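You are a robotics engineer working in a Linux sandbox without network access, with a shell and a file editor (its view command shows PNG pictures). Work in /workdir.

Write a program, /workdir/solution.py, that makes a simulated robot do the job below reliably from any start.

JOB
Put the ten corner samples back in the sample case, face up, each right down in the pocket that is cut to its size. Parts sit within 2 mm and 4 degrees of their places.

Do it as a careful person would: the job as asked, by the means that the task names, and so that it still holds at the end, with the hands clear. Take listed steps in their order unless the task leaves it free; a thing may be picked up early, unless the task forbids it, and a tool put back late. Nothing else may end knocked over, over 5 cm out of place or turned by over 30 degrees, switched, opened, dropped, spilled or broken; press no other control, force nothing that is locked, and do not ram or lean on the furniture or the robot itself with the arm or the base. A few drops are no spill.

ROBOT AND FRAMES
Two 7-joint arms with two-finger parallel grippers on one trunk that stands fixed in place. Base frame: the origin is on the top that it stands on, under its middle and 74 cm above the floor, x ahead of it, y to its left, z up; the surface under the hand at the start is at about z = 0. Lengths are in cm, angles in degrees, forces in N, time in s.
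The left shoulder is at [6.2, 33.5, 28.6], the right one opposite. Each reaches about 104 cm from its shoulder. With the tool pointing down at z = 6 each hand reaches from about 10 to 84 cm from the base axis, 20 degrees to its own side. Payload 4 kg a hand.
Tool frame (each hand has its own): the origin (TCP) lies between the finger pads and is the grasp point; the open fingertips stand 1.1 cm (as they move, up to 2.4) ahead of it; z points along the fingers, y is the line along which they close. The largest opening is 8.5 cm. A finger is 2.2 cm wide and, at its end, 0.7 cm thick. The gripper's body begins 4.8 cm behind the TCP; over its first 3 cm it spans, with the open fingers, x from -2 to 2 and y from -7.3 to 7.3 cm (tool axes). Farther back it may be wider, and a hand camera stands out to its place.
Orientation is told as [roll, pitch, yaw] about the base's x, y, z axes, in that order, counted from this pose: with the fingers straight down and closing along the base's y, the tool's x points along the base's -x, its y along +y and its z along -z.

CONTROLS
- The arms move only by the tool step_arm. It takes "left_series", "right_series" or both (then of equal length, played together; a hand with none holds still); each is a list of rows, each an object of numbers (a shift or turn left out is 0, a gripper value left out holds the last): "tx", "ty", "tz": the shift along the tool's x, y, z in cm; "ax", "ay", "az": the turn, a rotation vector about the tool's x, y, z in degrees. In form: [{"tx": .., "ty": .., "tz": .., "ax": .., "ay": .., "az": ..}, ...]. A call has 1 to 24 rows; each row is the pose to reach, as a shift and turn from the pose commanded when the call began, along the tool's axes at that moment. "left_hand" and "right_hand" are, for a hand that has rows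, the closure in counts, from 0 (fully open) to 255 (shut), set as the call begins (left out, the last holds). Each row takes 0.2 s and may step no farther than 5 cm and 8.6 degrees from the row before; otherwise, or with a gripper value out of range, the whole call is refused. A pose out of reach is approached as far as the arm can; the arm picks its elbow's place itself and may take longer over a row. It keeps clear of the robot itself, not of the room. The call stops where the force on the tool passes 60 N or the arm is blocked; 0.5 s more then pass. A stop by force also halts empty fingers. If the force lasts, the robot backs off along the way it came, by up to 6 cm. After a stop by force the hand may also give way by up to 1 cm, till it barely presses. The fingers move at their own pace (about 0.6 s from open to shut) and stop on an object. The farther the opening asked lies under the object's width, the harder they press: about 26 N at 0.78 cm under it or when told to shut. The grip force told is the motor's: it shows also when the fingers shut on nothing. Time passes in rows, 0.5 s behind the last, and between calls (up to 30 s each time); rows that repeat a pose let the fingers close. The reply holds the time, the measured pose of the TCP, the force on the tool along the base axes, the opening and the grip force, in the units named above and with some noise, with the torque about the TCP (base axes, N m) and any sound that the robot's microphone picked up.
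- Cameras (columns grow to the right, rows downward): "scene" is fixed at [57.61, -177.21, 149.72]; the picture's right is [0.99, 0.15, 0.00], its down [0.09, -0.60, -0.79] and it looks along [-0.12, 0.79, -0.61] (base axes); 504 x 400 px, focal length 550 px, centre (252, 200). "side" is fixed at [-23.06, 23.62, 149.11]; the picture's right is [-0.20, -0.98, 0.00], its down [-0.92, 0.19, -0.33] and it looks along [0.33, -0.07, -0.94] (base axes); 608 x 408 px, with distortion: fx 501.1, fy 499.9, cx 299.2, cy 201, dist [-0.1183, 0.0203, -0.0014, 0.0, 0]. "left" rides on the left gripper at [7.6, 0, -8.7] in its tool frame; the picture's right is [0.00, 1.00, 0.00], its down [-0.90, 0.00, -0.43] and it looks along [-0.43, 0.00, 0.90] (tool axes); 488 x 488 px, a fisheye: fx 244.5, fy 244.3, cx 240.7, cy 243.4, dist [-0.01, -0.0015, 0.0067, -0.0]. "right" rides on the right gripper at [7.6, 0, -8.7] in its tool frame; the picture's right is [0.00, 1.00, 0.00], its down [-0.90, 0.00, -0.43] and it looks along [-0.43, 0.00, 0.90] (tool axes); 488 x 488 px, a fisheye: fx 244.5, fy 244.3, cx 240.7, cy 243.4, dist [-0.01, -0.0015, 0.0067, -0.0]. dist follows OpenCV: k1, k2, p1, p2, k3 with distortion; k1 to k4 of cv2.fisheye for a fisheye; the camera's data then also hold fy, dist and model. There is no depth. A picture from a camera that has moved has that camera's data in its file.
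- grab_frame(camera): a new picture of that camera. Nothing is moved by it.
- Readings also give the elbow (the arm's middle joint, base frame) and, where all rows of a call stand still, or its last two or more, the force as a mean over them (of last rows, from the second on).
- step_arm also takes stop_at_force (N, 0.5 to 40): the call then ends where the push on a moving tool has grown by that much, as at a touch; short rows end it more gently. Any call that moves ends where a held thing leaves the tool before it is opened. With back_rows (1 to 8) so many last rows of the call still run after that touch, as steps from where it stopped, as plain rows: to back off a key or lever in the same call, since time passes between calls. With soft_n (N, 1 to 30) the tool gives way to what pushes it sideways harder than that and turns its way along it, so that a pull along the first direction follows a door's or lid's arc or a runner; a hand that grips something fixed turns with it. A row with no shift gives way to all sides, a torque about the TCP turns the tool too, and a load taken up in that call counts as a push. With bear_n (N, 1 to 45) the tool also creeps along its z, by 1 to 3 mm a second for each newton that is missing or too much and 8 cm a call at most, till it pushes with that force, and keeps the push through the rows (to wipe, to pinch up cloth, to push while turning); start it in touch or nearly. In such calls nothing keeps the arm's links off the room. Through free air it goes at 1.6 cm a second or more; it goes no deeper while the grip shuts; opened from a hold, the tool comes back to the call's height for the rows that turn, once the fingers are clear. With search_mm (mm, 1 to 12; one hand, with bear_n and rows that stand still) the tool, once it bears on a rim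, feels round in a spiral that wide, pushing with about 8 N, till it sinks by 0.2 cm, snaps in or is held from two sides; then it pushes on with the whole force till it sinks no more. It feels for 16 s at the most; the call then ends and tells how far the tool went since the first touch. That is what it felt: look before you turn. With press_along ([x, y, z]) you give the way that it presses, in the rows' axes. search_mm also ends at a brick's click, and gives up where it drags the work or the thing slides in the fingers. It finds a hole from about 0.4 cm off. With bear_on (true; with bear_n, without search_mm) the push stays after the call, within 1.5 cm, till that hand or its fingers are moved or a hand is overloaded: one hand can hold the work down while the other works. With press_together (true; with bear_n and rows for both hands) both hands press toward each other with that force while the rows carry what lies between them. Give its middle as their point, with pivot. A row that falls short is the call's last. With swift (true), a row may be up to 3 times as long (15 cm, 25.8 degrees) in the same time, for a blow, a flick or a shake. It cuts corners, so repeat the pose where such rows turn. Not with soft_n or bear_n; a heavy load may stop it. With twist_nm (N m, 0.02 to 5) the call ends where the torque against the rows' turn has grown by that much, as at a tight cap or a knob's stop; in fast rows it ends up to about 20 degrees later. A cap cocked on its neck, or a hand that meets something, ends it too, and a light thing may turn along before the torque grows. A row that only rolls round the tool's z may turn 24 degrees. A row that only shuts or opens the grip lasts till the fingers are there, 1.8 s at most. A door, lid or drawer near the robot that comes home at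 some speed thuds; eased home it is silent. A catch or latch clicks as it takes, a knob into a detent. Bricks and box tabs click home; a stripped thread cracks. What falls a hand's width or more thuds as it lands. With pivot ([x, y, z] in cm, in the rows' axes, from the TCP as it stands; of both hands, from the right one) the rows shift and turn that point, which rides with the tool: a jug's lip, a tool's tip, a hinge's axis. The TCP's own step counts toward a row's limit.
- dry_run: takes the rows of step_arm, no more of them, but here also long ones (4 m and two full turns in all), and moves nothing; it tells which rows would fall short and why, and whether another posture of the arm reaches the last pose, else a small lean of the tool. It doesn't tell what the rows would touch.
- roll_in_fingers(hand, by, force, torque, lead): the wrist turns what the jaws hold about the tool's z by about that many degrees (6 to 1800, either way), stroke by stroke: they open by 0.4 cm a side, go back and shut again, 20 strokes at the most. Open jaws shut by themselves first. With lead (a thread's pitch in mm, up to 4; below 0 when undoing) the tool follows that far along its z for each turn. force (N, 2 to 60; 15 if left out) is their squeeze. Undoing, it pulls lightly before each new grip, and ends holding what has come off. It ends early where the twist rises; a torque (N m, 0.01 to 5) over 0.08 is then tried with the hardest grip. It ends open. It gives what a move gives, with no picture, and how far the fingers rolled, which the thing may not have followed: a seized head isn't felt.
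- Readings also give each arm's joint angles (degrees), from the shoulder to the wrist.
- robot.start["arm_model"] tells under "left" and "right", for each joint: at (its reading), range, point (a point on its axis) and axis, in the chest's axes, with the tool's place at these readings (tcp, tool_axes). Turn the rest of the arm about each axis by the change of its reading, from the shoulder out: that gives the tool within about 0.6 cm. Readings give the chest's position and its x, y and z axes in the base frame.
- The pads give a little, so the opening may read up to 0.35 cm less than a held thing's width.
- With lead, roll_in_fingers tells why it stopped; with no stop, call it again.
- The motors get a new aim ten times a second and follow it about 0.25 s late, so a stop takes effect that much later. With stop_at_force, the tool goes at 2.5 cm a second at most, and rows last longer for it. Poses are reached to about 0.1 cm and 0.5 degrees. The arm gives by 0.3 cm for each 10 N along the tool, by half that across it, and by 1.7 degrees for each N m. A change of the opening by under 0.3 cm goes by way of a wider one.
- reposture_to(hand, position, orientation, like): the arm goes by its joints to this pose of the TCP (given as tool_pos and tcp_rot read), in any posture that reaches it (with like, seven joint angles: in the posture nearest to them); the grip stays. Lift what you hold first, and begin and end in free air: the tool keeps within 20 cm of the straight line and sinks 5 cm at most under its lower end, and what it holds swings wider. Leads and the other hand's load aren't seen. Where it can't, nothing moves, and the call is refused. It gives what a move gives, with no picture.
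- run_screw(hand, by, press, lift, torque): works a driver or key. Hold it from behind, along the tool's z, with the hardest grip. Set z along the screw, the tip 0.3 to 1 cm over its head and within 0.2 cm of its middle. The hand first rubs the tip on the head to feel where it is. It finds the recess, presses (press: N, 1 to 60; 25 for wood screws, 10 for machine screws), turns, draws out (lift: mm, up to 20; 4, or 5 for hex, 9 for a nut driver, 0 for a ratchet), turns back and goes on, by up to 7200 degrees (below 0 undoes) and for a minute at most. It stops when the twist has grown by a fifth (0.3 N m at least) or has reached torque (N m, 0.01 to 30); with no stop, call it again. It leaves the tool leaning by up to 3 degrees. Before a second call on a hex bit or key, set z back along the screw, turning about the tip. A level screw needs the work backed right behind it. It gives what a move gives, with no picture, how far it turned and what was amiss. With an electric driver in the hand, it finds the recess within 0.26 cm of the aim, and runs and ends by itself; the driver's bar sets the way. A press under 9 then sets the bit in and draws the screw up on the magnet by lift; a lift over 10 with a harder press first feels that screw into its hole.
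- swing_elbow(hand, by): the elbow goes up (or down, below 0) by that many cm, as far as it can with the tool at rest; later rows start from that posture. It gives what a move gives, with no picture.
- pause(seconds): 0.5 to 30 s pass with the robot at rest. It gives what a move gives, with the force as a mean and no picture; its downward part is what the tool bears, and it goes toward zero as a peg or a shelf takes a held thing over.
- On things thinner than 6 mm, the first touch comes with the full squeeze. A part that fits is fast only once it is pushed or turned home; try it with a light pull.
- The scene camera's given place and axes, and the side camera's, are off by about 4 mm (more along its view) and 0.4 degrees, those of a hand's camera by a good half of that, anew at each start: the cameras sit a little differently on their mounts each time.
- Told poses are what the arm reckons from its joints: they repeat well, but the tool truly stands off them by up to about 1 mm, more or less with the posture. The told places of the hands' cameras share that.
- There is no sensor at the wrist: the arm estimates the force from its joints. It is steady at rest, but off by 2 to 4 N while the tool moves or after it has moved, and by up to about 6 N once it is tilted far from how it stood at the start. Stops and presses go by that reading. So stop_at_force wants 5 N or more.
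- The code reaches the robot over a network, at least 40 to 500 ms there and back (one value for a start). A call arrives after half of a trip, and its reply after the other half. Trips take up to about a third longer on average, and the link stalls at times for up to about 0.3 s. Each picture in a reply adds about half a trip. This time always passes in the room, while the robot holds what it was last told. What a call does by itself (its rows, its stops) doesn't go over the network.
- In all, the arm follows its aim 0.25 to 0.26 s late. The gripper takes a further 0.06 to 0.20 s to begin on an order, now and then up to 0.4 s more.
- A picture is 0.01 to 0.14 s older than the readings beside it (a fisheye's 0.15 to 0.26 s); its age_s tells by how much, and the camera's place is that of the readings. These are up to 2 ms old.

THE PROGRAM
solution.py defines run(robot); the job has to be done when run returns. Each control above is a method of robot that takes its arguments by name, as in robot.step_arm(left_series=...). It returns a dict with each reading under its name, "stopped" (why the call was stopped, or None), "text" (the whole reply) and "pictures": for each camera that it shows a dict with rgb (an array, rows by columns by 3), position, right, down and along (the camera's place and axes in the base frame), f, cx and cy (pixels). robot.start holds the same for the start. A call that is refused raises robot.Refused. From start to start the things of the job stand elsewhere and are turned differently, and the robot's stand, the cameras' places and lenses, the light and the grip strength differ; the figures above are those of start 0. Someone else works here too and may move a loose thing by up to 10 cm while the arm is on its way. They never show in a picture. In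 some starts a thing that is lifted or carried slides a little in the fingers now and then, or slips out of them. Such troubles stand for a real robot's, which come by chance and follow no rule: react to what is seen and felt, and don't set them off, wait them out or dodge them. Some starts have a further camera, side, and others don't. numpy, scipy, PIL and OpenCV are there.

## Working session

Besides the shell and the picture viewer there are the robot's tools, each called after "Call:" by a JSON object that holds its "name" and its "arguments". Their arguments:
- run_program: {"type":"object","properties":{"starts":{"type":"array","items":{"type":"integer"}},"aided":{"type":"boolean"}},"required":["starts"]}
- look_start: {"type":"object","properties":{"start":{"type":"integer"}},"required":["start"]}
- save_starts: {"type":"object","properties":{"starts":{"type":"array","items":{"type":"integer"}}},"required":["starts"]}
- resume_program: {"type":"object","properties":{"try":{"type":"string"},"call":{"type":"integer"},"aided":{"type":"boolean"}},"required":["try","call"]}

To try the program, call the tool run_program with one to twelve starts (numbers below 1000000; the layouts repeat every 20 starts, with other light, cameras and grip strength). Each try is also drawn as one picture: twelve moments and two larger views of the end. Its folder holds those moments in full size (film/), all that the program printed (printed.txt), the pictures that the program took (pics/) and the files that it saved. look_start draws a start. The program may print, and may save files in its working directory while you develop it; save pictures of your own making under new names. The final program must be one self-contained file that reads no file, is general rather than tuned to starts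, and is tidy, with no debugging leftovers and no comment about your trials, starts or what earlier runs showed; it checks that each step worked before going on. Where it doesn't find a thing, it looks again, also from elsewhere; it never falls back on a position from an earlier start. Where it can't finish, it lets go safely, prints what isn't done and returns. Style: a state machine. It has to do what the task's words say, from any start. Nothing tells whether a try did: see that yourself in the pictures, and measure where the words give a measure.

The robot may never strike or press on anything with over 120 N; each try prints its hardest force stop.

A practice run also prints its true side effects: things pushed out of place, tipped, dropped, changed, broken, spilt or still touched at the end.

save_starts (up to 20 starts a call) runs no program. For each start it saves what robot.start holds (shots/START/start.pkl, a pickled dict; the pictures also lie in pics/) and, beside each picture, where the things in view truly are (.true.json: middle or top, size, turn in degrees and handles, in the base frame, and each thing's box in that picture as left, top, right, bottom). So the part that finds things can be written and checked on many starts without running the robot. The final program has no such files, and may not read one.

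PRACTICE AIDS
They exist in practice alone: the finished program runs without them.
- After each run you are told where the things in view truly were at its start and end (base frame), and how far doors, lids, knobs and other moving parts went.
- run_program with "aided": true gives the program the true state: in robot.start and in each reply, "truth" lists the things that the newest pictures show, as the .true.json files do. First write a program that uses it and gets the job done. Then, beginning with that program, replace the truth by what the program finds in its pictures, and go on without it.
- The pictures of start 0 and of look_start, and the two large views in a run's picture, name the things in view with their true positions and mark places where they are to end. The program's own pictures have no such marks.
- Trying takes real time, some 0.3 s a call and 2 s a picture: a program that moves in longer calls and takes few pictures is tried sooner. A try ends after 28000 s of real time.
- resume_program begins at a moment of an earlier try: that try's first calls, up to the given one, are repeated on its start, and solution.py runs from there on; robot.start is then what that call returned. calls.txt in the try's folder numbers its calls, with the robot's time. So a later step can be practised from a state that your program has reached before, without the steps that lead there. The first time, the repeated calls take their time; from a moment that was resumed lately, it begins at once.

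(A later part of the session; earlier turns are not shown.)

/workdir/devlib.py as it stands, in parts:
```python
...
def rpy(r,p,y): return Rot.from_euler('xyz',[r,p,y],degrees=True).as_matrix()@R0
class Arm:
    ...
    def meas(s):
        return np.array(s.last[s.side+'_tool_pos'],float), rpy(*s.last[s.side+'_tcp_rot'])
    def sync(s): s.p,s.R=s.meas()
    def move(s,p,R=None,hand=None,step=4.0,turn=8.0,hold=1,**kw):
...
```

View /workdir/v/a.png

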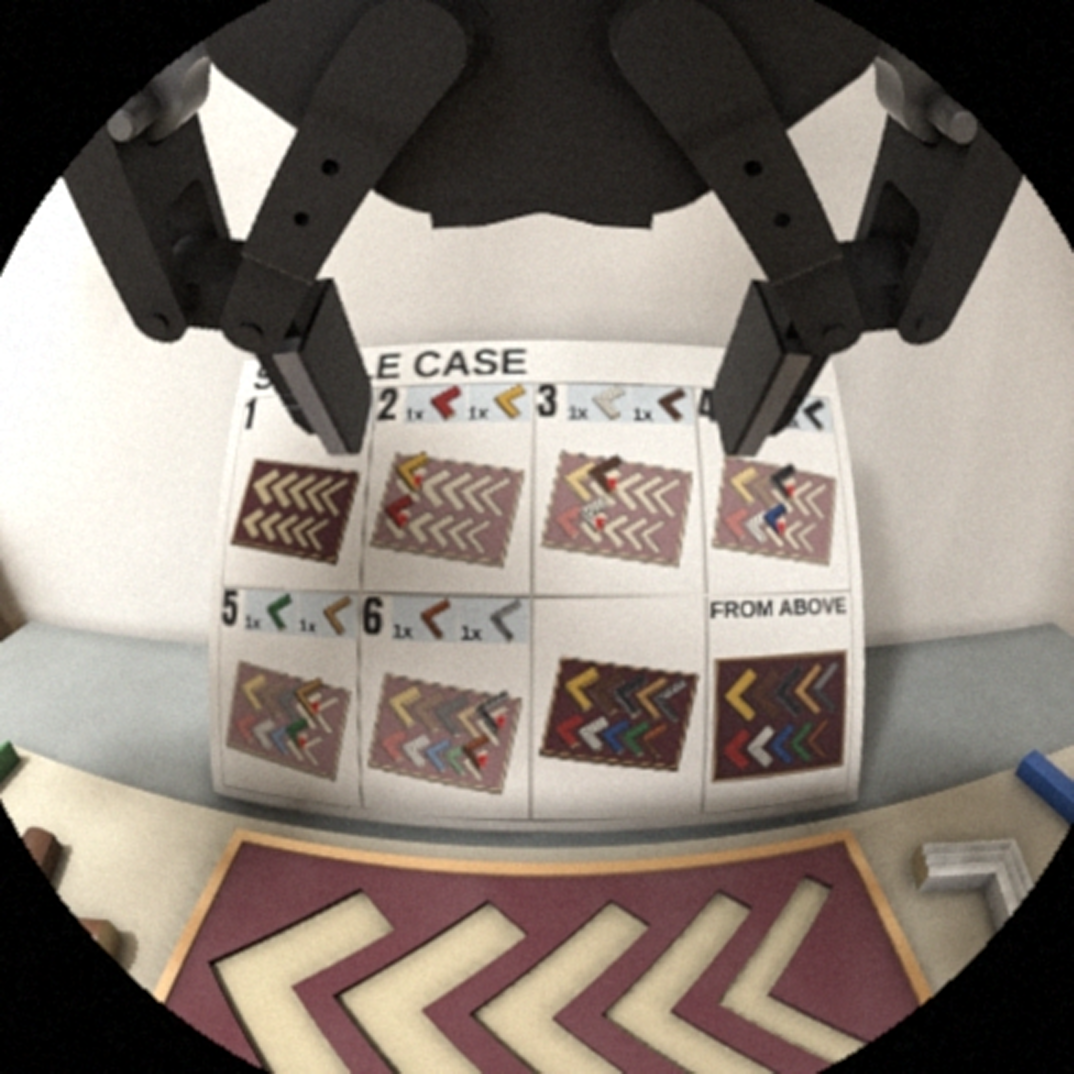

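```bash
cd /workdir && python3 -c "
import pickle,cv2,numpy as np
S=pickle.load(open('runs/003_start0/shots.pkl','rb'))
ims=[cv2.resize(s['pic']['rgb'][100:340,120:360,::-1],None,fx=1.3,fy=1.3,interpolation=cv2.INTER_CUBIC) for s in S[12:]]
cv2.imwrite('v/a.png',np.vstack([np.hstack(ims[i*6:i*6+6]) for i in range(3)]))
ims=[S[i]['pic']['rgb'][:,:,::-1] for i in (3,4,5,7,9,11)]
cv2.imwrite('v/b.png',np.vstack([np.hstack(ims[i*3:i*3+3]) for i in range(2)]))
"
```

```text
(no output)
```

View /workdir/v/a.png

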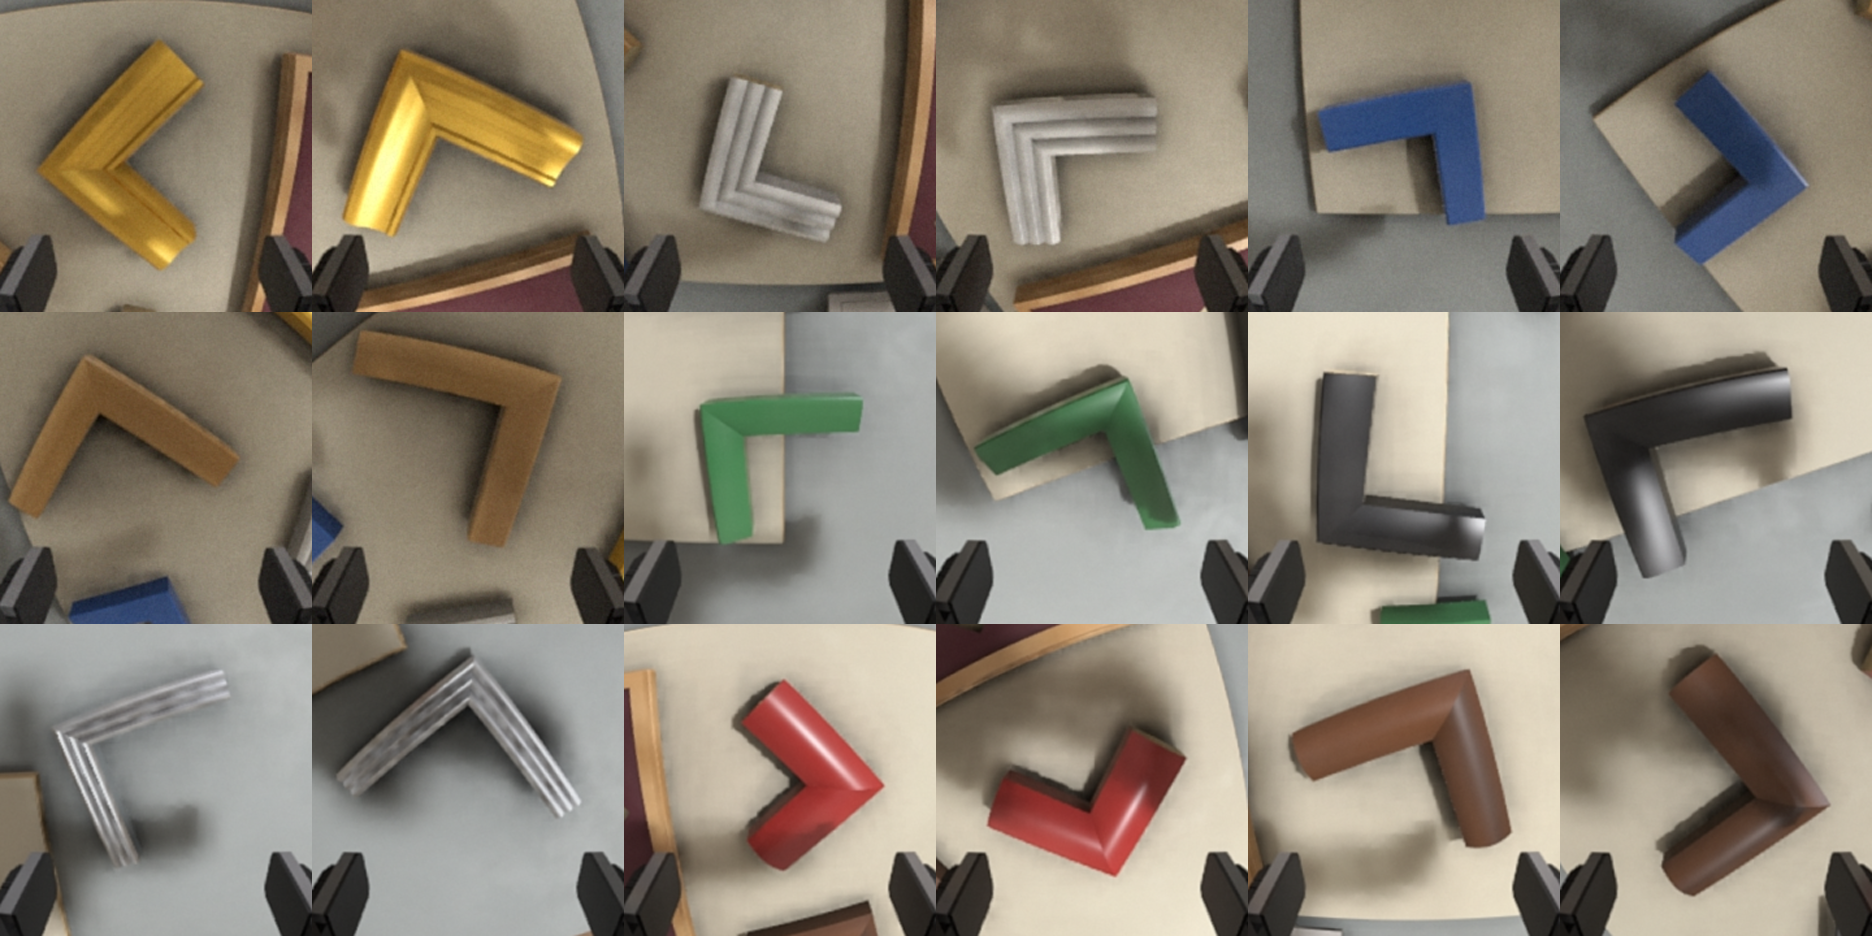

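View /workdir/v/b.png

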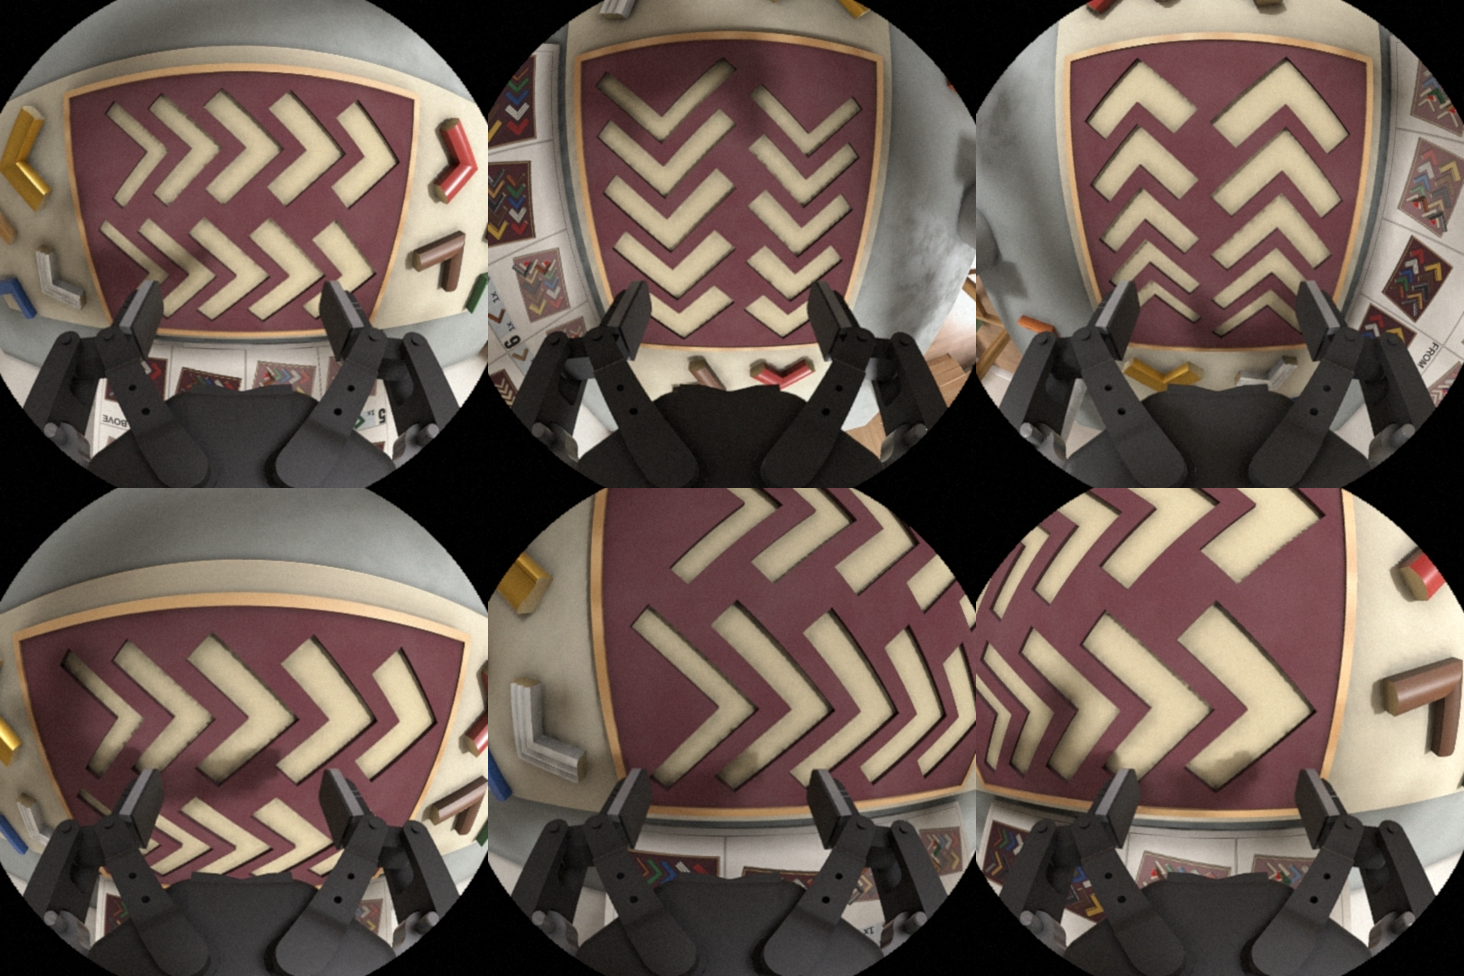

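```bash
cd /workdir && cat > cam.py <<'EOF'
import numpy as np, cv2
from scipy.spatial.transform import Rotation as Rot
from scipy.ndimage import map_coordinates
def pose(pic,cal=None):
    R=np.c_[pic['right'],pic['down'],pic['along']]; u,_,v=np.linalg.svd(R); R=u@v; p=np.array(pic['position'],float)
    if cal is not None:
        p=p+R@cal[:3]; R=R@Rot.from_rotvec(cal[3:6],degrees=True).as_matrix()
    return p,R
def proj(pic,P,cal=None):
    p,R=pose(pic,cal); Q=(np.asarray(P,float)-p)@R
    r=np.hypot(Q[...,0],Q[...,1])+1e-12; th=np.arctan2(r,Q[...,2]); k=pic['dist']; t2=th*th
    d=th*(1+t2*(k[0]+t2*(k[1]+t2*(k[2]+t2*k[3]))))/r
    e=cal[6:9] if cal is not None and len(cal)>6 else (0,0,0)
    return np.stack([(pic['f']+e[0])*d*Q[...,0]+pic['cx']+e[1],(pic['fy']+e[0])*d*Q[...,1]+pic['cy']+e[2]],-1)
def ortho(pic,x0,x1,y0,y1,z,res,cal=None):
    X,Y=np.meshgrid(np.arange(x0,x1,res),np.arange(y0,y1,res),indexing='ij')
    uv=proj(pic,np.stack([X,Y,X*0+z],-1),cal).astype(np.float32)
    return cv2.remap(pic['rgb'],uv[...,0],uv[...,1],cv2.INTER_CUBIC)
def samp(img,uv):
    return np.stack([map_coordinates(img[...,c].astype(float),[uv[...,1],uv[...,0]],order=1,mode='nearest') for c in range(img.shape[2])],-1)
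EOF
python3 -c "
from cam import *
import pickle
S=pickle.load(open('runs/003_start0/shots.pkl','rb'))
for i in (2,3):
  o=ortho(S[i]['pic'],22,53,-17,21,2.3,0.04)
  if i==2: cv2.imwrite('v/a.png',o[...,::-1])
  f=cv2.GaussianBlur(o.astype(float),(0,0),1)
  m=((f[...,1]/f[...,0])>0.80).astype(np.uint8)
  n,l,st,c=cv2.connectedComponentsWithStats(m)
  out=[]
  for k in range(1,n):
    if 5000<st[k,4]<40000:
        r,cc=np.nonzero(l==k); x=22+r*.04-37.5;y=-17+cc*.04-2
        a=(y+x)/2**.5;b=(y-x)/2**.5
        a1,b1=np.percentile(a,99.5),np.percentile(b,99.5);a0,b0=np.percentile(a,.2),np.percentile(b,.2)
        L=(a1-a0+b1-b0)/2;A=st[k,4]*.0016
        out.append(np.round([(a1-b1)/2**.5,(a1+b1)/2**.5,a1-a0,b1-b0,L-np.sqrt(L*L-A)],2))
  for o in sorted(out,key=lambda o:(o[0]>0,-o[1])): print(o)
"
```

```text
[-6.48 15.06  7.16  7.07  2.8 ]
[-6.52  9.06  7.16  7.13  2.49]
[-6.5   3.56  7.16  7.1   2.18]
[-6.54 -1.4   7.13  7.13  1.83]
[-6.54 -5.96  7.07  7.07  1.45]
[ 5.72 15.1   8.65  8.74  3.03]
[5.7  8.8  8.68 8.71 2.7 ]
[5.7  3.   8.74 8.68 2.34]
[ 5.68 -2.34  8.74  8.63  1.98]
[-6.52 15.02  7.1   7.04  2.75]
[-6.54  9.04  7.13  7.1   2.46]
[-6.54  3.56  7.13  7.07  2.16]
[-6.56 -1.46  7.07  7.04  1.83]
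[-6.58 -6.    6.99  7.02  1.42]
[5.68 8.74 8.63 8.65 2.64]
[5.66 2.96 8.68 8.65 2.28]
```

View /workdir/v/a.png

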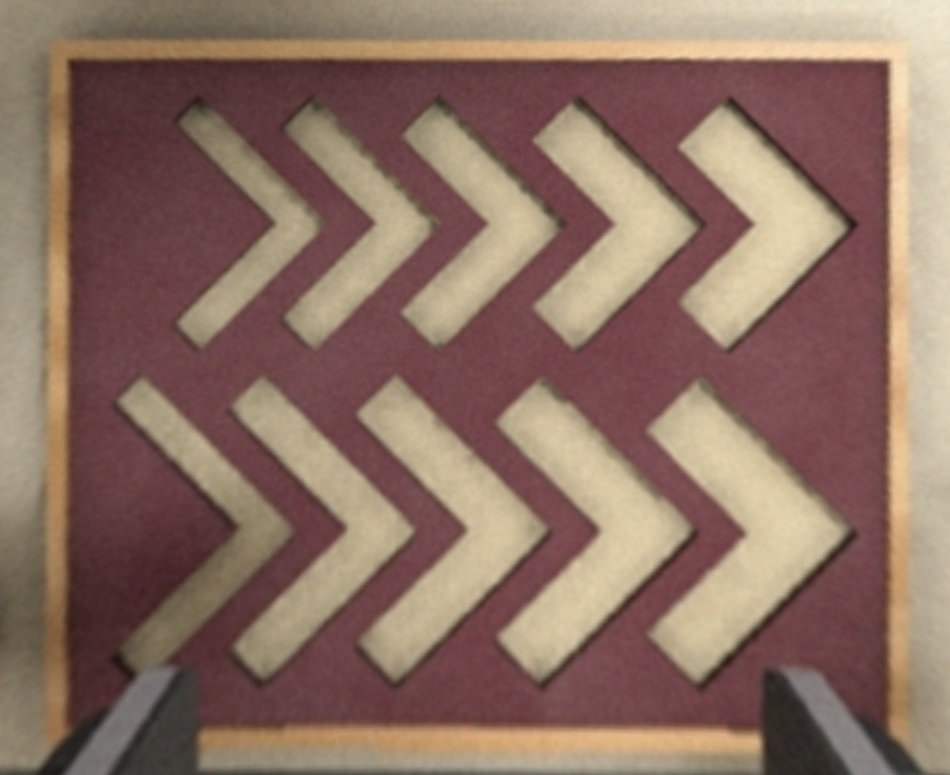

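```bash
cd /workdir && cat > fitcase.py <<'EOF'
from cam import *
import pickle,sys
from scipy.optimize import least_squares
from scipy.ndimage import gaussian_filter1d
S=pickle.load(open('runs/003_start0/shots.pkl','rb'))[2:12]
ap=np.array([[-6.5,y] for y in (15.15,9.15,3.65,-1.35,-5.9)]+[[5.7,y] for y in (15.15,8.85,3.05,-2.3,-7.1)])+[37.5,2]
Ls=np.array([7.35]*5+[8.95]*5); W=np.array([3,2.65,2.3,1.95,1.6,3.2,2.85,2.5,2.15,1.8])
x=np.r_[np.zeros(6),2.4,1.7,0,0,ap.ravel(),Ls,W]
e1=np.array([-1,-1])/2**.5;e2=np.array([1,-1])/2**.5
def pts(x):
    ap=x[10:30].reshape(-1,2);Ls=x[30:40];W=x[40:50];P=[];N=[]
    for a,L,w in zip(ap,Ls,W):
        c=np.array([[0,0],[L,0],[L,w],[w,w],[w,L],[0,L]]);c=a+c[:,:1]*e1+c[:,1:]*e2
        for i,n in enumerate((10,3,7,7,3,10)):
            A,B=c[i],c[(i+1)%6];d=(B-A)/np.linalg.norm(B-A)
            for t in np.linspace(0,1,n): P.append((A+.45*d)*(1-t)+(B-.45*d)*t);N.append([d[1],-d[0]])
    return np.array(P),np.array(N)
GAM=float(sys.argv[1])
for it in range(4):
    P,N=pts(x);obs=[]
    for s in S:
        pic=s['pic'];img=(pic['rgb']/255.)**GAM;cp,_=pose(pic,x[:6])
        view=((P-cp[:2])*N).sum(1)/(cp[2]-x[6])  # >0: wall visible
        for kind in (0,1):
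            z=x[6+kind];P3=np.c_[P,np.full(len(P),z)];T=np.c_[-N[:,1],N[:,0],0*N[:,0]]
            uv=proj(pic,P3,x[:6]);t=proj(pic,P3+T*.01,x[:6])-uv;t/=np.linalg.norm(t,axis=1)[:,None]
            n=np.c_[t[:,1],-t[:,0]];n*=np.sign(((proj(pic,P3+np.c_[N,0*N[:,0]]*.01,x[:6])-uv)*n).sum(1))[:,None]
            d=np.arange(-6,6.01,.25)
            pr=sum(samp(img,uv[:,None]+n[:,None]*d[None,:,None]+t[:,None]*k) for k in (-2,-1,0,1,2))/5
            ok=(uv[:,1]<270)&(np.hypot(uv[:,0]-244,uv[:,1]-244)<215)
            near=ok&(view<0)
            if near.sum()<5: continue
            cream=np.median(pr[near,0],0);mar=np.median(pr[near,-1],0)
            ab=pr@np.linalg.pinv(np.array([mar,cream]))
            g=gaussian_filter1d(ab[...,kind],3,axis=1,order=1)*(1 if kind==0 else -1)*4
            w=np.abs(d)<=(4 if it==0 else 2.5)
            k=np.argmax(g*w,1).clip(1,len(d)-2);i=np.arange(len(k))
            off=d[k]+.25*.5*(g[i,k-1]-g[i,k+1])/(g[i,k-1]-2*g[i,k]+g[i,k+1]-1e-9)
            ok&=(g[i,k]>.13)&(np.abs(off)<3.9)&((view<-.02) if kind==0 else (view>.1))
            obs.append((pic,kind,np.nonzero(ok)[0],(uv+n*off[:,None])[ok],n[ok]))
    def res(x):
        P,_=pts(x)
        return np.concatenate([((proj(pic,np.c_[P[i],np.full(len(i),x[6+k])],x[:6])-uv)*n).sum(1)+x[8+k] for pic,k,i,uv,n in obs]+[[(x[1]*.43-x[2]*.9)*10]])
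    r=least_squares(res,x,loss='soft_l1',f_scale=.2);x=r.x
    print(len(r.fun),np.median(np.abs(r.fun)),x[:10].round(3))
print(np.c_[x[10:30].reshape(-1,2)-[37.5,2],x[30:40],x[40:50]].round(3))
EOF
python3 fitcase.py 1; python3 fitcase.py 2.2
```

```text
1733 0.21318838497061343 [-0.034 -0.233 -0.112 -0.022 -0.003 -0.186  2.243  1.834  0.613 -0.056]
1804 0.20251144011943734 [-0.038 -0.241 -0.116 -0.037  0.008 -0.183  2.24   1.833  0.577 -0.079]
1805 0.19850406994041503 [-0.038 -0.241 -0.116 -0.039  0.008 -0.177  2.242  1.833  0.575 -0.074]
1802 0.19709313038498655 [-0.038 -0.241 -0.116 -0.04   0.008 -0.178  2.242  1.833  0.573 -0.071]
[[-6.749 15.203  7.214  2.802]
 [-6.779  9.192  7.283  2.507]
 [-6.789  3.598  7.28   2.175]
 [-6.792 -1.5    7.278  1.826]
 [-6.81  -6.087  7.264  1.478]
 [ 5.654 15.239  8.889  3.057]
 [ 5.629  8.908  8.902  2.728]
 [ 5.619  3.02   8.877  2.368]
 [ 5.613 -2.357  8.872  2.026]
 [ 5.597 -7.224  8.876  1.669]]
1575 0.285415589338725 [-0.068 -0.188 -0.092  0.083  0.083 -0.143  2.299  1.833 -0.206 -0.709]
1614 0.24330882157637548 [-0.072 -0.209 -0.102  0.037  0.084 -0.129  2.289  1.826 -0.42  -0.705]
1602 0.22664317852500743 [-0.068 -0.214 -0.104  0.024  0.077 -0.125  2.288  1.822 -0.444 -0.677]
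1602 0.22678166627102497 [-0.068 -0.214 -0.104  0.022  0.076 -0.124  2.289  1.821 -0.444 -0.67 ]
[[-6.739 15.212  7.249  2.838]
 [-6.776  9.225  7.333  2.556]
 [-6.803  3.646  7.347  2.224]
 [-6.803 -1.447  7.338  1.89 ]
 [-6.813 -6.026  7.346  1.548]
 [ 5.642 15.321  8.966  3.144]
 [ 5.615  8.956  8.951  2.785]
 [ 5.603  3.064  8.93   2.426]
 [ 5.605 -2.308  8.925  2.08 ]
 [ 5.585 -7.153  8.929  1.742]]
```

```bash
cd /workdir && cat >> devlib.py <<'EOF'
def wrap(a): return (a+180)%360-180
def base(side): return np.array([6.,33. if side=='left' else -33.])
def azim(side,p): d=p[:2]-base(side); return np.degrees(np.arctan2(d[1],d[0]))
def yaw_of(R): return np.degrees(np.arctan2(-R[1,0]-R[0,1],R[1,1]-R[0,0]))
def follow(s,poses,hand=None,**kw):
    poses=poses+[poses[-1]]
    while poses:
        ch,poses=poses[:24],poses[24:]
        rows=[dict(zip(('tx','ty','tz','ax','ay','az'),map(float,np.r_[s.R.T@(p-s.p),Rot.from_matrix(s.R.T@R).as_rotvec(degrees=True)]))) for p,R in ch]
        args={s.side+'_series':rows}
        if hand is not None: args[s.side+'_hand']=hand
        s.last=s.r.step_arm(**args,**kw)
        if s.last['stopped']:
            print('STOP',s.last['stopped']); s.sync(); return s.last
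        s.p,s.R=ch[-1]
    return s.last
def travel(s,p,R,hand=None):
    p=np.array(p,float)
    j7=s.last[s.side+'_joint angles'][6]*(1 if s.side=='right' else -1)
    y0=yaw_of(s.R);y1=yaw_of(R)
    t0=j7+wrap(y0-azim(s.side,s.p)+180-j7); t1=wrap(y1-azim(s.side,p)+180)
    dy=t1-t0+wrap(azim(s.side,p)-azim(s.side,s.p))
    l0=Rot.from_matrix(s.R@rpy(0,0,y0).T).as_rotvec(degrees=True);l1=Rot.from_matrix(R@rpy(0,0,y1).T).as_rotvec(degrees=True)
    n=int(max(1,np.ceil(np.linalg.norm(p-s.p)/4),np.ceil(np.hypot(dy,np.linalg.norm(l1-l0))/7.5)))
    return follow(s,[(s.p+(p-s.p)*f,Rot.from_rotvec(l0+(l1-l0)*f,degrees=True).as_matrix()@rpy(0,0,y0+dy*f)) for f in np.arange(1,n+1)/n],hand)
EOF
cat devlib.py > solution.py; cat >> solution.py <<'EOF'
import time,os
WID=dict(red=2.8,white=2.45,blue=2.1,green=1.75,cherry=1.4,gilt=3,walnut=2.65,black=2.3,oak=1.95,silver=1.6)
def extra(r): return [l for l in r['text'].split('\n') if not l.startswith(('left_','right_','chest','clock'))]
def run(robot):
    L=Arm(robot,'left'); Rr=Arm(robot,'right'); shots=[]
    def say(a,tag):
        print(tag,a.p.round(2),*[a.last[a.side+k] for k in('_tool_pos','_tcp_rot','_wrist_force','_gripper_width','_grip_force')],np.round(a.last[a.side+'_joint angles']),a.last['clock'])
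    def snap(a,tag,b=None):
        r=robot.grab_frame(camera=a.side)
        shots.append(dict(tag=tag,side=a.side,pic=r['pictures'][a.side],truth=r.get('truth'),cmd=(a.p,a.R),meas=a.meas(),other=b.meas() if b else None,width=a.last[a.side+'_gripper_width']))
        pickle.dump(shots,open('shots.pkl','wb'))
    T={t['name'].split()[0]:t for t in robot.start['truth']}
    r=robot.dry_run(right_series=[dict(tz=10),dict(tz=10,az=-170),dict(tz=30,tx=28,ty=-22)]); print(r)
    r=robot.dry_run(right_series=[dict(tz=10),dict(tz=10,az=270)]); print(r['text'])
    for c in (40,80,100,120,140,160,180,200,220,240,255,0):
        r=Rr.move(Rr.p,hand=c,hold=0); print(c,r['right_gripper_width'],r['right_grip_force'],r['clock'])
        if c in(80,120,160,255): snap(Rr,'grip%d'%c)
    apex={}
    for names,x,y in ((['red','white','blue','green','cherry'],-6.79,15.22),(['gilt','walnut','black','oak','silver'],5.61,15.22)):
        for n in names:
            apex[n]=np.array([37.5+x,2+y]); y-=(WID[n]+1.5)*2**.5
    park={'left':[34,52,25],'right':[34,-52,25]}
    for n in ['red','gilt','white','walnut','blue','black','green','oak','silver','cherry']:
        t=T[n]; a,b=(L,Rr) if (t['centre'][1]>0 or n=='cherry') else (Rr,L)
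        sg=1 if a is L else -1
        travel(b,park[b.side],rpy(0,0,90*sg))
        Ln=t['size'][0]; w=WID[n]; Q=Rot.from_euler('z',t['yaw'],degrees=True).as_matrix()
        o=np.array([*t['centre'][:2],t['foot_top_z'][0]])-Q@[Ln/2,Ln/2,0]
        g=np.array([w+1.9,w/2,2.35+0.65]); G=rpy(0,0,0)
        if n in('green','silver'): g=g[[1,0,2]]; G=rpy(0,0,-90)
        p=o+Q@g
        travel(a,p+[0,0,8],Q@G,hand=0); snap(a,n+'_look')
        a.move(p+[0,0,3],hand=int(255*(1-(w+2.5)/8.5)))
        a.move(p,stop_at_force=10); snap(a,n+'_pre')
        a.move(p,hand=255,hold=0); say(a,n+' grip'); snap(a,n+'_grip')
        a.move(p+[0,0,15]); say(a,n+' lift')
        # show the free leg's end to the other hand
        e=(G.T@([0,1,0] if g[0]>g[1] else [1,0,0])); tip=G.T@((np.array([w/2,Ln,1]) if g[0]>g[1] else np.array([Ln,w/2,1]))-g)
        Rh=rpy(0,0,0) if e[1]*sg<0 else rpy(0,0,180)
        Rh=Rot.from_euler('x',-45*sg,degrees=True).as_matrix()@Rh
        travel(a,[35,7*sg,20],Rh); say(a,'show')
        ph,Rm=a.meas(); cpos=ph+Rm@(tip+14*e)
        Rv=rpy(0,-19.5,90*sg)
        travel(b,cpos-Rv@[7.6,0,-8.7],Rv,hand=0); snap(b,n+'_end',a)
        travel(b,park[b.side],rpy(0,0,90*sg))
        Q2=Rot.from_euler('z',-135,degrees=True).as_matrix()
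        p=np.r_[apex[n],1.8]+Q2@g
        travel(a,p+[0,0,10],Q2@G)
        a.move(p+[0,0,3]); say(a,n+' hover'); snap(a,n+'_hover')
        a.move(p+[0,0,1.]); say(a,n+' low'); snap(a,n+'_low')
        r=a.move(p+[0,0,-.3],step=.15,stop_at_force=6); say(a,n+' down'); print(extra(r))
        if a.meas()[0][2]>p[2]+.15:
            r=robot.step_arm(**{a.side+'_series':[{}]*3},bear_n=8,search_mm=3); a.last=r; a.sync(); say(a,n+' search'); print(extra(r),[k for k in r if not k.startswith(('left','right'))])
        snap(a,n+'_down')
        a.move(a.p,hand=int(255*(1-(w+.6)/8.5)),hold=0); say(a,n+' open')
        r=a.move(a.p+[0,0,4]); snap(a,n+'_done'); print([x for x in r['truth'] if x['name'].startswith(n)])
        a.move(a.p+[0,0,10])
    travel(L,park['left'],rpy(0,0,-90))
    travel(Rr,[37.5,2,14],rpy(0,0,-90),hand=0); snap(Rr,'final')
EOF
```

```text
(no output)
```

Call:
{"name": "run_program", "arguments": {"starts": [0], "aided": true}}

```text
start 0: the program ran to its end; ended at 480 s after 273 calls; force stops 0; side effects: none; picture: runs/004_start0/film.png
truly, at the start (base frame, cm): gilt corner sample middle [29.3, -21.5, 2.0], turned 45.0 degrees; walnut corner sample middle [43.5, 28.7, 1.9], turned -71.0 degrees; black corner sample middle [35.2, 44.1, 2.0], turned 82.0 degrees; oak corner sample middle [38.5, -35.0, 1.8], turned -45.0 degrees; silver corner sample middle [21.0, 53.1, 0.9], turned 19.0 degrees; red corner sample middle [29.3, 25.7, 1.9], turned -135.0 degrees; white corner sample middle [44.8, -21.6, 1.8], turned 73.0 degrees; blue corner sample middle [50.4, -36.6, 1.8], turned -79.0 degrees; green corner sample middle [48.9, 46.0, 2.0], turned 3.0 degrees; cherry corner sample middle [7.2, -18.8, 1.1], turned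 170.0 degrees; sample case middle [37.5, 2.0, 1.8], turned -90.0 degrees; cream work board middle [37.5, 2.0, 0.5], turned -90.0 degrees; sample case leaflet middle [65.1, 2.6, 13.3], turned -91.0 degrees
truly, at the end (base frame, cm): gilt corner sample middle [29.2, -26.8, 2.0], turned 45.0 degrees; walnut corner sample middle [42.2, 4.6, 2.9], turned -136.0 degrees; black corner sample middle [42.2, -1.3, 3.0], turned -136.0 degrees; oak corner sample middle [32.1, -33.2, 1.8], turned 141.0 degrees; silver corner sample middle [21.0, 53.1, 0.9], turned 19.0 degrees; red corner sample middle [29.4, 25.7, 1.9], turned -135.0 degrees; white corner sample middle [29.9, 6.1, 2.8], turned -136.0 degrees; blue corner sample middle [50.7, -39.8, 1.8], turned -72.0 degrees; green corner sample middle [29.7, -4.6, 3.0], turned -136.0 degrees; cherry corner sample middle [30.6, -8.8, 3.5], turned -136.0 degrees; sample case middle [36.6, 2.0, 1.8], turned -91.0 degrees; cream work board middle [37.5, 2.0, 0.5], turned -90.0 degrees; sample case leaflet middle [65.1, 2.6, 13.3], turned -91.0 degrees; sketchbook middle [27.0, 93.0, 14.7], turned -2.0 degrees
 allow a turn about the tool's z of: [220.0, -210.0]", 'the left tool went since the first touch: [-0.55, -0.66, 0.0]'] ['stopped', 'text', 'clock', 'the left tool went since the first touch', 'chest position', 'chest axes', 'truth', 'pictures']
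silver open [44.32 -8.98  4.29] [44.38, -8.93, 4.24] [0.1, 0.1, 134.9] [3.0, 0.4, 0.1] 2.4 0.1 [ 18.  72. -71.  77.  68.  76. -44.] 419.0
[{'name': 'silver corner sample', 'centre': [21.0, 53.1, 0.9], 'size': [8.8, 8.8, 1.8], 'yaw': 19.0, 'tilt': 0, 'foot_top_z': [0.0, 1.8]}]
cherry grip [  8. -16.   3.] [7.95, -15.86, 2.67] [-0.2, -0.1, 170.0] [1.7, -0.2, 1.6] 1.39 25.8 [  55.   62.  -59.   96.   61.   60. -125.] 430.2
cherry lift [  8. -16.  18.] [7.93, -15.88, 17.67] [0.0, -0.2, 169.9] [2.6, -0.5, -0.1] 1.39 26.3 [  52.   51.  -70.   88.   48.   76. -117.] 431.9
show [35.  7. 20.] [35.01, 7.12, 19.63] [44.8, -0.1, -179.9] [-1.0, -0.3, 1.0] 1.39 25.9 [-43.  68. -99. 129.  64.  38. -85.] 434.5
cherry hover [28.87 -6.96  7.8 ] [28.73, -6.87, 7.39] [-0.2, 0.1, -135.3] [3.6, 0.6, 1.3] 1.39 26.0 [  27.   52.  -57.  101.   52.   58. -149.] 445.8
cherry low [28.87 -6.96  5.8 ] [28.76, -6.89, 5.38] [-0.2, 0.1, -135.3] [2.4, -0.1, 0.3] 1.39 25.5 [  28.   54.  -55.  101.   53.   55. -150.] 446.9
STOP stopped in row 5 (left hand): the force on the tool changed by as much as was asked; the commanded pose now lies on the row's line, as far along as the tool got
cherry down [28.8  -6.88  5.17] [28.8, -6.88, 5.17] [-0.1, 0.4, -135.2] [1.3, 0.2, -0.2] 1.39 25.9 [  28.   54.  -54.  101.   54.   55. -150.] 448.7
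["left joints allow a turn about the tool's z of: [340.0, -120.0]", "stopped in row 5 (left hand): the force on the tool changed by as much as was asked; the commanded pose now lies on the row's line, as far along as the tool got"]
cherry search [28.77 -6.61  4.95] [28.77, -6.61, 4.95] [0.1, -0.4, -136.0] [-0.7, -3.4, 6.9] 1.39 26.1 [  29.   52.  -50.  102.   50.   51. -147.] 465.9
["left joints allow a turn about the tool's z of: [340.0, -130.0]", 'the left tool went since the first touch: [-0.02, 0.32, -0.17]'] ['stopped', 'text', 'clock', 'the left tool went since the first touch', 'chest position', 'chest axes', 'truth', 'pictures']
cherry open [28.77 -6.61  4.95] [28.78, -6.57, 4.94] [0.0, -0.4, -136.1] [2.2, -1.4, -1.1] 2.01 0.0 [  29.   52.  -50.  102.   50.   51. -147.] 467.4
[{'name': 'cherry corner sample', 'centre': [30.6, -8.8, 3.5], 'size': [7.2, 7.2, 2.1], 'yaw': -136.0, 'tilt': 0, 'foot_top_z': [2.4, 4.5]}]
```

```bash
cd /workdir; head -24 runs/004_start0/printed.txt | cut -c1-900; grep -E "^(red|gilt|white|walnut|oak) " runs/004_start0/printed.txt | cut -c1-170; grep -E " grip" runs/004_start0/printed.txt | cut -c1-170
```

```text
{'stopped': None, 'text': 'right hand would fall short: row 2, 3 (row 2: joint 6, 7 at its end (1 is at the shoulder); short by 0.1 cm and 68.0 degrees; no clear posture reaches the last pose from here; it does with the tool turned by [-30.0, 0.0, 0.0] degrees about the base axes)', 'right hand would fall short': 'row 2, 3 (row 2: joint 6, 7 at its end (1 is at the shoulder); short by 0.1 cm and 68.0 degrees; no clear posture reaches the last pose from here; it does with the tool turned by [-30.0, 0.0, 0.0] degrees about the base axes)', 'truth': [{'name': 'gilt corner sample', 'centre': [29.3, -21.5, 2.0], 'size': [8.8, 8.8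, 2.1], 'yaw': 45.0, 'tilt': 0, 'foot_top_z': [0.9, 3.0]}, {'name': 'walnut corner sample', 'centre': [43.5, 28.7, 1.9], 'size': [8.8, 8.8, 2.0], 'yaw': -71.0, 'tilt': 0, 'foot_top_z': [0.9, 2.9]}, {'name': 'black corner sample', 'centre': [35.2, 44.1, 2.0], 'size': [
every row is in reach
40 7.24 0.0 1.1
80 5.85 0.0 2.3
100 5.24 0.2 3.5
120 4.52 0.1 4.6
140 3.84 0.1 5.8
160 3.2 0.0 6.7
180 2.52 0.0 8.0
200 1.8 0.1 8.9
220 1.21 0.0 9.9
240 0.41 0.0 10.9
255 0.0 20.5 11.9
0 8.52 0.1 13.4
red grip [26.97 26.48  3.9 ] [27.14, 26.39, 5.24] [-0.1, 0.0, -135.0] [0.7, 0.2, 7.2] 0.0 16.1 [ -32.   63.  -86.  145.   76.   66. -154.] 35.0
STOP stopped in row 3 (left hand): the held thing left the tool; the commanded pose is now the measured one
red lift [27.17 26.45  8.11] [27.17, 26.45, 8.11] [0.1, 0.2, -135.0] [0.7, -0.1, 0.2] 0.0 20.6 [ -35.   59.  -93.  143.   69.   67. -149.] 36.1
show [35.  7. 20.] [34.98, 7.0, 19.98] [45.1, -0.1, -179.9] [-2.3, 1.0, 0.3] 0.0 20.9 [ -37.   84. -114.  129.   75.   59.  -97.] 38.8
red hover [28.38 12.91  7.8 ] [28.25, 12.86, 7.76] [0.0, -0.3, -135.1] [1.5, -0.7, 0.6] 0.0 21.0 [  -8.   56.  -81.  130.   67.   63. -159.] 50.0
red low [28.38 12.91  5.8 ] [28.26, 12.89, 5.77] [0.0, -0.3, -135.2] [-0.1, -0.1, 2.7] 0.0 20.7 [  -6.   58.  -78.  131.   71.   61. -161.] 51.1
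red down [28.38 12.91  4.5 ] [28.33, 12.88, 4.48] [0.0, -0.3, -135.1] [0.7, 0.6, 0.1] 0.0 20.8 [  -5.   60.  -76.  132.   74.   60. -163.] 53.9
["left joints allow a turn about the tool's z of: [350.0, -160.0]"]
red open [28.38 12.91  4.5 ] [28.34, 12.86, 4.63] [0.0, -0.2, -135.2] [0.8, 0.1, 2.9] 3.52 0.1 [  -5.   60.  -76.  132.   74.   60. -163.] 55.2
[{'name': 'red corner sample', 'centre': [29.4, 25.7, 1.9], 'size': [7.2, 7.2, 2.0], 'yaw': -135.0, 'tilt': 0, 'foot_top_z': [0.9, 2.9]}]
red grip [26.97 26.48  3.9 ] [27.14, 26.39, 5.24] [-0.1, 0.0, -135.0] [0.7, 0.2, 7.2] 0.0 16.1 [ -32.   63.  -86.  145.   76.   66. -154.] 35.0
red lift [27.17 26.45  8.11] [27.17, 26.45, 8.11] [0.1, 0.2, -135.0] [0.7, -0.1, 0.2] 0.0 20.6 [ -35.   59.  -93.  143.   69.   67. -149.] 36.1
red hover [28.38 12.91  7.8 ] [28.25, 12.86, 7.76] [0.0, -0.3, -135.1] [1.5, -0.7, 0.6] 0.0 21.0 [  -8.   56.  -81.  130.   67.   63. -159.] 50.0
red low [28.38 12.91  5.8 ] [28.26, 12.89, 5.77] [0.0, -0.3, -135.2] [-0.1, -0.1, 2.7] 0.0 20.7 [  -6.   58.  -78.  131.   71.   61. -161.] 51.1
red down [28.38 12.91  4.5 ] [28.33, 12.88, 4.48] [0.0, -0.3, -135.1] [0.7, 0.6, 0.1] 0.0 20.8 [  -5.   60.  -76.  132.   74.   60. -163.] 53.9
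red open [28.38 12.91  4.5 ] [28.34, 12.86, 4.63] [0.0, -0.2, -135.2] [0.8, 0.1, 2.9] 3.52 0.1 [  -5.   60.  -76.  132.   74.   60. -163.] 55.2
gilt grip [ 31.7 -23.2   3.9] [31.72, -23.14, 3.89] [0.1, 0.1, 45.4] [-0.9, 0.6, 0.2] 0.0 21.0 [  40.   30.   25.  138.  -43.   18. -111.] 68.0
gilt lift [ 31.7 -23.2  18.9] [31.76, -23.25, 18.86] [0.1, 0.0, 45.4] [-0.8, 0.3, 0.4] 0.0 21.2 [  68.    6.   53.  127.   -7.   49. -146.] 69.8
gilt hover [40.71 12.69  7.8 ] [40.76, 12.72, 7.79] [0.0, 0.0, -134.9] [0.1, 0.6, 0.5] 0.0 21.0 [ 59.  48.  11.  76. -10.  56.  -0.] 93.5
gilt low [40.71 12.69  5.8 ] [40.8, 12.72, 5.81] [0.0, 0.1, -134.9] [0.2, 0.7, 1.2] 0.0 20.8 [ 58.  50.  11.  77. -10.  54.  -0.] 94.6
gilt down [40.71 12.69  4.5 ] [40.8, 12.72, 4.51] [0.0, 0.1, -134.9] [-0.2, 0.0, 0.3] 0.0 20.7 [ 58.  51.  11.  78. -10.  52.  -0.] 97.3
gilt open [40.71 12.69  4.5 ] [40.83, 12.75, 4.71] [0.0, 0.1, -134.9] [-0.8, 0.7, 3.9] 3.55 0.0 [ 58.  51.  11.  77. -10.  52.  -0.] 98.7
white grip [ 47.29 -21.58   3.9 ] [47.32, -21.59, 3.87] [-0.1, -0.2, 72.9] [-0.2, 0.7, 0.9] 2.45 25.7 [ 44.  45.  43. 111. -45.  43. -81.] 112.3
white lift [ 47.29 -21.58  18.9 ] [47.34, -21.6, 18.86] [-0.1, -0.2, 72.9] [-0.8, 1.1, -1.3] 2.45 25.7 [ 52.  31.  56. 102. -28.  63. -94.] 114.0
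white hover [28.5  7.2  7.8] [28.54, 7.23, 7.76] [0.0, 0.0, -134.9] [1.0, -0.1, 0.6] 2.45 25.5 [ 72.  37.  17. 102. -16.  43.  -2.] 136.7
white low [28.5  7.2  5.8] [28.59, 7.16, 5.75] [0.0, 0.0, -134.9] [0.5, 0.6, 0.4] 2.45 25.8 [ 71.  40.  16. 103. -16.  40.  -1.] 137.8
white down [28.54  7.13  4.88] [28.54, 7.13, 4.88] [-0.1, 0.2, -134.9] [-0.5, 0.0, 1.0] 2.45 25.6 [ 71.  40.  16. 104. -17.  38.  -1.] 140.4
white open [28.54  7.13  4.88] [28.56, 7.19, 4.93] [0.0, 0.2, -134.9] [-0.3, 0.1, 0.5] 3.04 0.1 [ 71.  40.  16. 103. -17.  38.  -1.] 141.8
walnut grip [40.64 27.56  3.9 ] [40.32, 27.45, 3.79] [-0.6, 0.2, -71.2] [-0.7, 0.3, 3.3] 2.64 26.0 [ -15.   38.  -33.  123.   42.   30. -159.] 155.9
walnut lift [40.64 27.56 18.9 ] [40.43, 27.45, 18.77] [-0.5, 0.2, -71.2] [1.6, -0.1, -1.1] 2.64 25.7 [ -30.   22.  -50.  113.   21.   55. -140.] 157.6
walnut hover [40.83  6.7   7.8 ] [40.39, 6.6, 7.64] [-0.1, -0.3, -135.2] [1.2, -0.2, -0.6] 2.64 25.5 [   9.   43.  -44.  106.   40.   48. -118.] 172.9
walnut low [40.83  6.7   5.8 ] [40.47, 6.59, 5.64] [-0.1, -0.3, -135.2] [3.0, 0.1, 0.1] 2.64 25.8 [  10.   45.  -42.  107.   42.   45. -119.] 174.1
walnut down [40.47  6.53  5.29] [40.47, 6.53, 5.29] [-0.1, -0.2, -135.2] [1.6, -0.4, 1.4] 2.64 25.6 [  10.   46.  -42.  107.   43.   45. -120.] 176.1
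walnut search [40.75  6.8   4.78] [40.75, 6.8, 4.78] [0.3, -0.1, -133.8] [-1.5, 2.4, 2.3] 2.69 26.0 [  11.   45.  -39.  107.   42.   43. -120.] 190.1
walnut open [40.75  6.8   4.78] [40.87, 6.72, 4.81] [1.0, 0.0, -133.8] [0.7, 1.0, -1.2] 3.25 0.1 [  11.   45.  -39.  108.   42.   42. -121.] 191.4
oak grip [ 35.69 -37.03   3.9 ] [35.61, -36.98, 3.99] [0.3, 0.3, -45.0] [-0.2, -0.5, 1.2] 1.96 25.4 [ -5.  30.   5. 134. -10.  17. 153.] 337.7
oak lift [ 35.69 -37.03  18.9 ] [35.55, -36.96, 19.0] [0.3, 0.3, -45.0] [-0.7, 0.4, 0.8] 0.0 20.6 [ -1.   8.   8. 122.  -2.  50. 146.] 339.4
oak hover [41.08 -3.8   7.8 ] [41.08, -3.83, 7.78] [0.1, -0.1, -134.9] [-0.8, 0.1, 0.4] 0.0 21.1 [ 51.  37.  18. 103. -16.  42.  20.] 355.6
oak low [41.08 -3.8   5.8 ] [41.08, -3.78, 5.83] [0.1, 0.0, -134.9] [-0.5, 0.9, 1.7] 0.0 20.9 [ 51.  39.  16. 104. -16.  40.  20.] 356.8
oak down [41.08 -3.8   4.5 ] [41.12, -3.81, 4.52] [0.1, 0.0, -134.9] [0.0, 1.1, 0.7] 0.0 20.8 [ 50.  40.  16. 104. -17.  38.  20.] 359.6
oak open [41.08 -3.8   4.5 ] [41.18, -3.79, 4.68] [0.1, 0.0, -134.9] [-0.3, -0.4, 3.9] 2.72 0.0 [ 50.  40.  16. 104. -17.  38.  20.] 360.9
red grip [26.97 26.48  3.9 ] [27.14, 26.39, 5.24] [-0.1, 0.0, -135.0] [0.7, 0.2, 7.2] 0.0 16.1 [ -32.   63.  -86.  145.   76.   66. -154.] 35.0
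gilt grip [ 31.7 -23.2   3.9] [31.72, -23.14, 3.89] [0.1, 0.1, 45.4] [-0.9, 0.6, 0.2] 0.0 21.0 [  40.   30.   25.  138.  -43.   18. -111.] 68.0
white grip [ 47.29 -21.58   3.9 ] [47.32, -21.59, 3.87] [-0.1, -0.2, 72.9] [-0.2, 0.7, 0.9] 2.45 25.7 [ 44.  45.  43. 111. -45.  43. -81.] 112.3
walnut grip [40.64 27.56  3.9 ] [40.32, 27.45, 3.79] [-0.6, 0.2, -71.2] [-0.7, 0.3, 3.3] 2.64 26.0 [ -15.   38.  -33.  123.   42.   30. -159.] 155.9
blue grip [ 47.97 -37.48   3.9 ] [47.91, -37.31, 4.15] [0.2, 0.0, -79.1] [0.1, 0.5, 0.4] 2.07 25.7 [  1.  38.  10. 111. -11.  32. 117.] 208.6
black grip [38.39 43.45  3.9 ] [38.38, 43.34, 3.74] [-0.7, 0.4, 82.0] [1.8, 0.2, 2.3] 2.28 25.9 [-60.  52. -63. 125.  68.  49.  50.] 250.7
green grip [46.18 45.91  3.9 ] [46.2, 45.86, 3.91] [0.3, -0.2, -87.0] [0.9, -0.2, 0.4] 1.77 26.0 [-11.  38.  10. 111. -12.  32. -64.] 291.1
oak grip [ 35.69 -37.03   3.9 ] [35.61, -36.98, 3.99] [0.3, 0.3, -45.0] [-0.2, -0.5, 1.2] 1.96 25.4 [ -5.  30.   5. 134. -10.  17. 153.] 337.7
silver grip [17.89 51.08  3.  ] [18.04, 51.24, 6.03] [-0.2, -0.2, -71.2] [-0.1, -1.0, 0.3] 0.0 15.3 [-107.   59.  -86.  145.   74.   63. -142.] 380.6
cherry grip [  8. -16.   3.] [7.95, -15.86, 2.67] [-0.2, -0.1, 170.0] [1.7, -0.2, 1.6] 1.39 25.8 [  55.   62.  -59.   96.   61.   60. -125.] 430.2
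```

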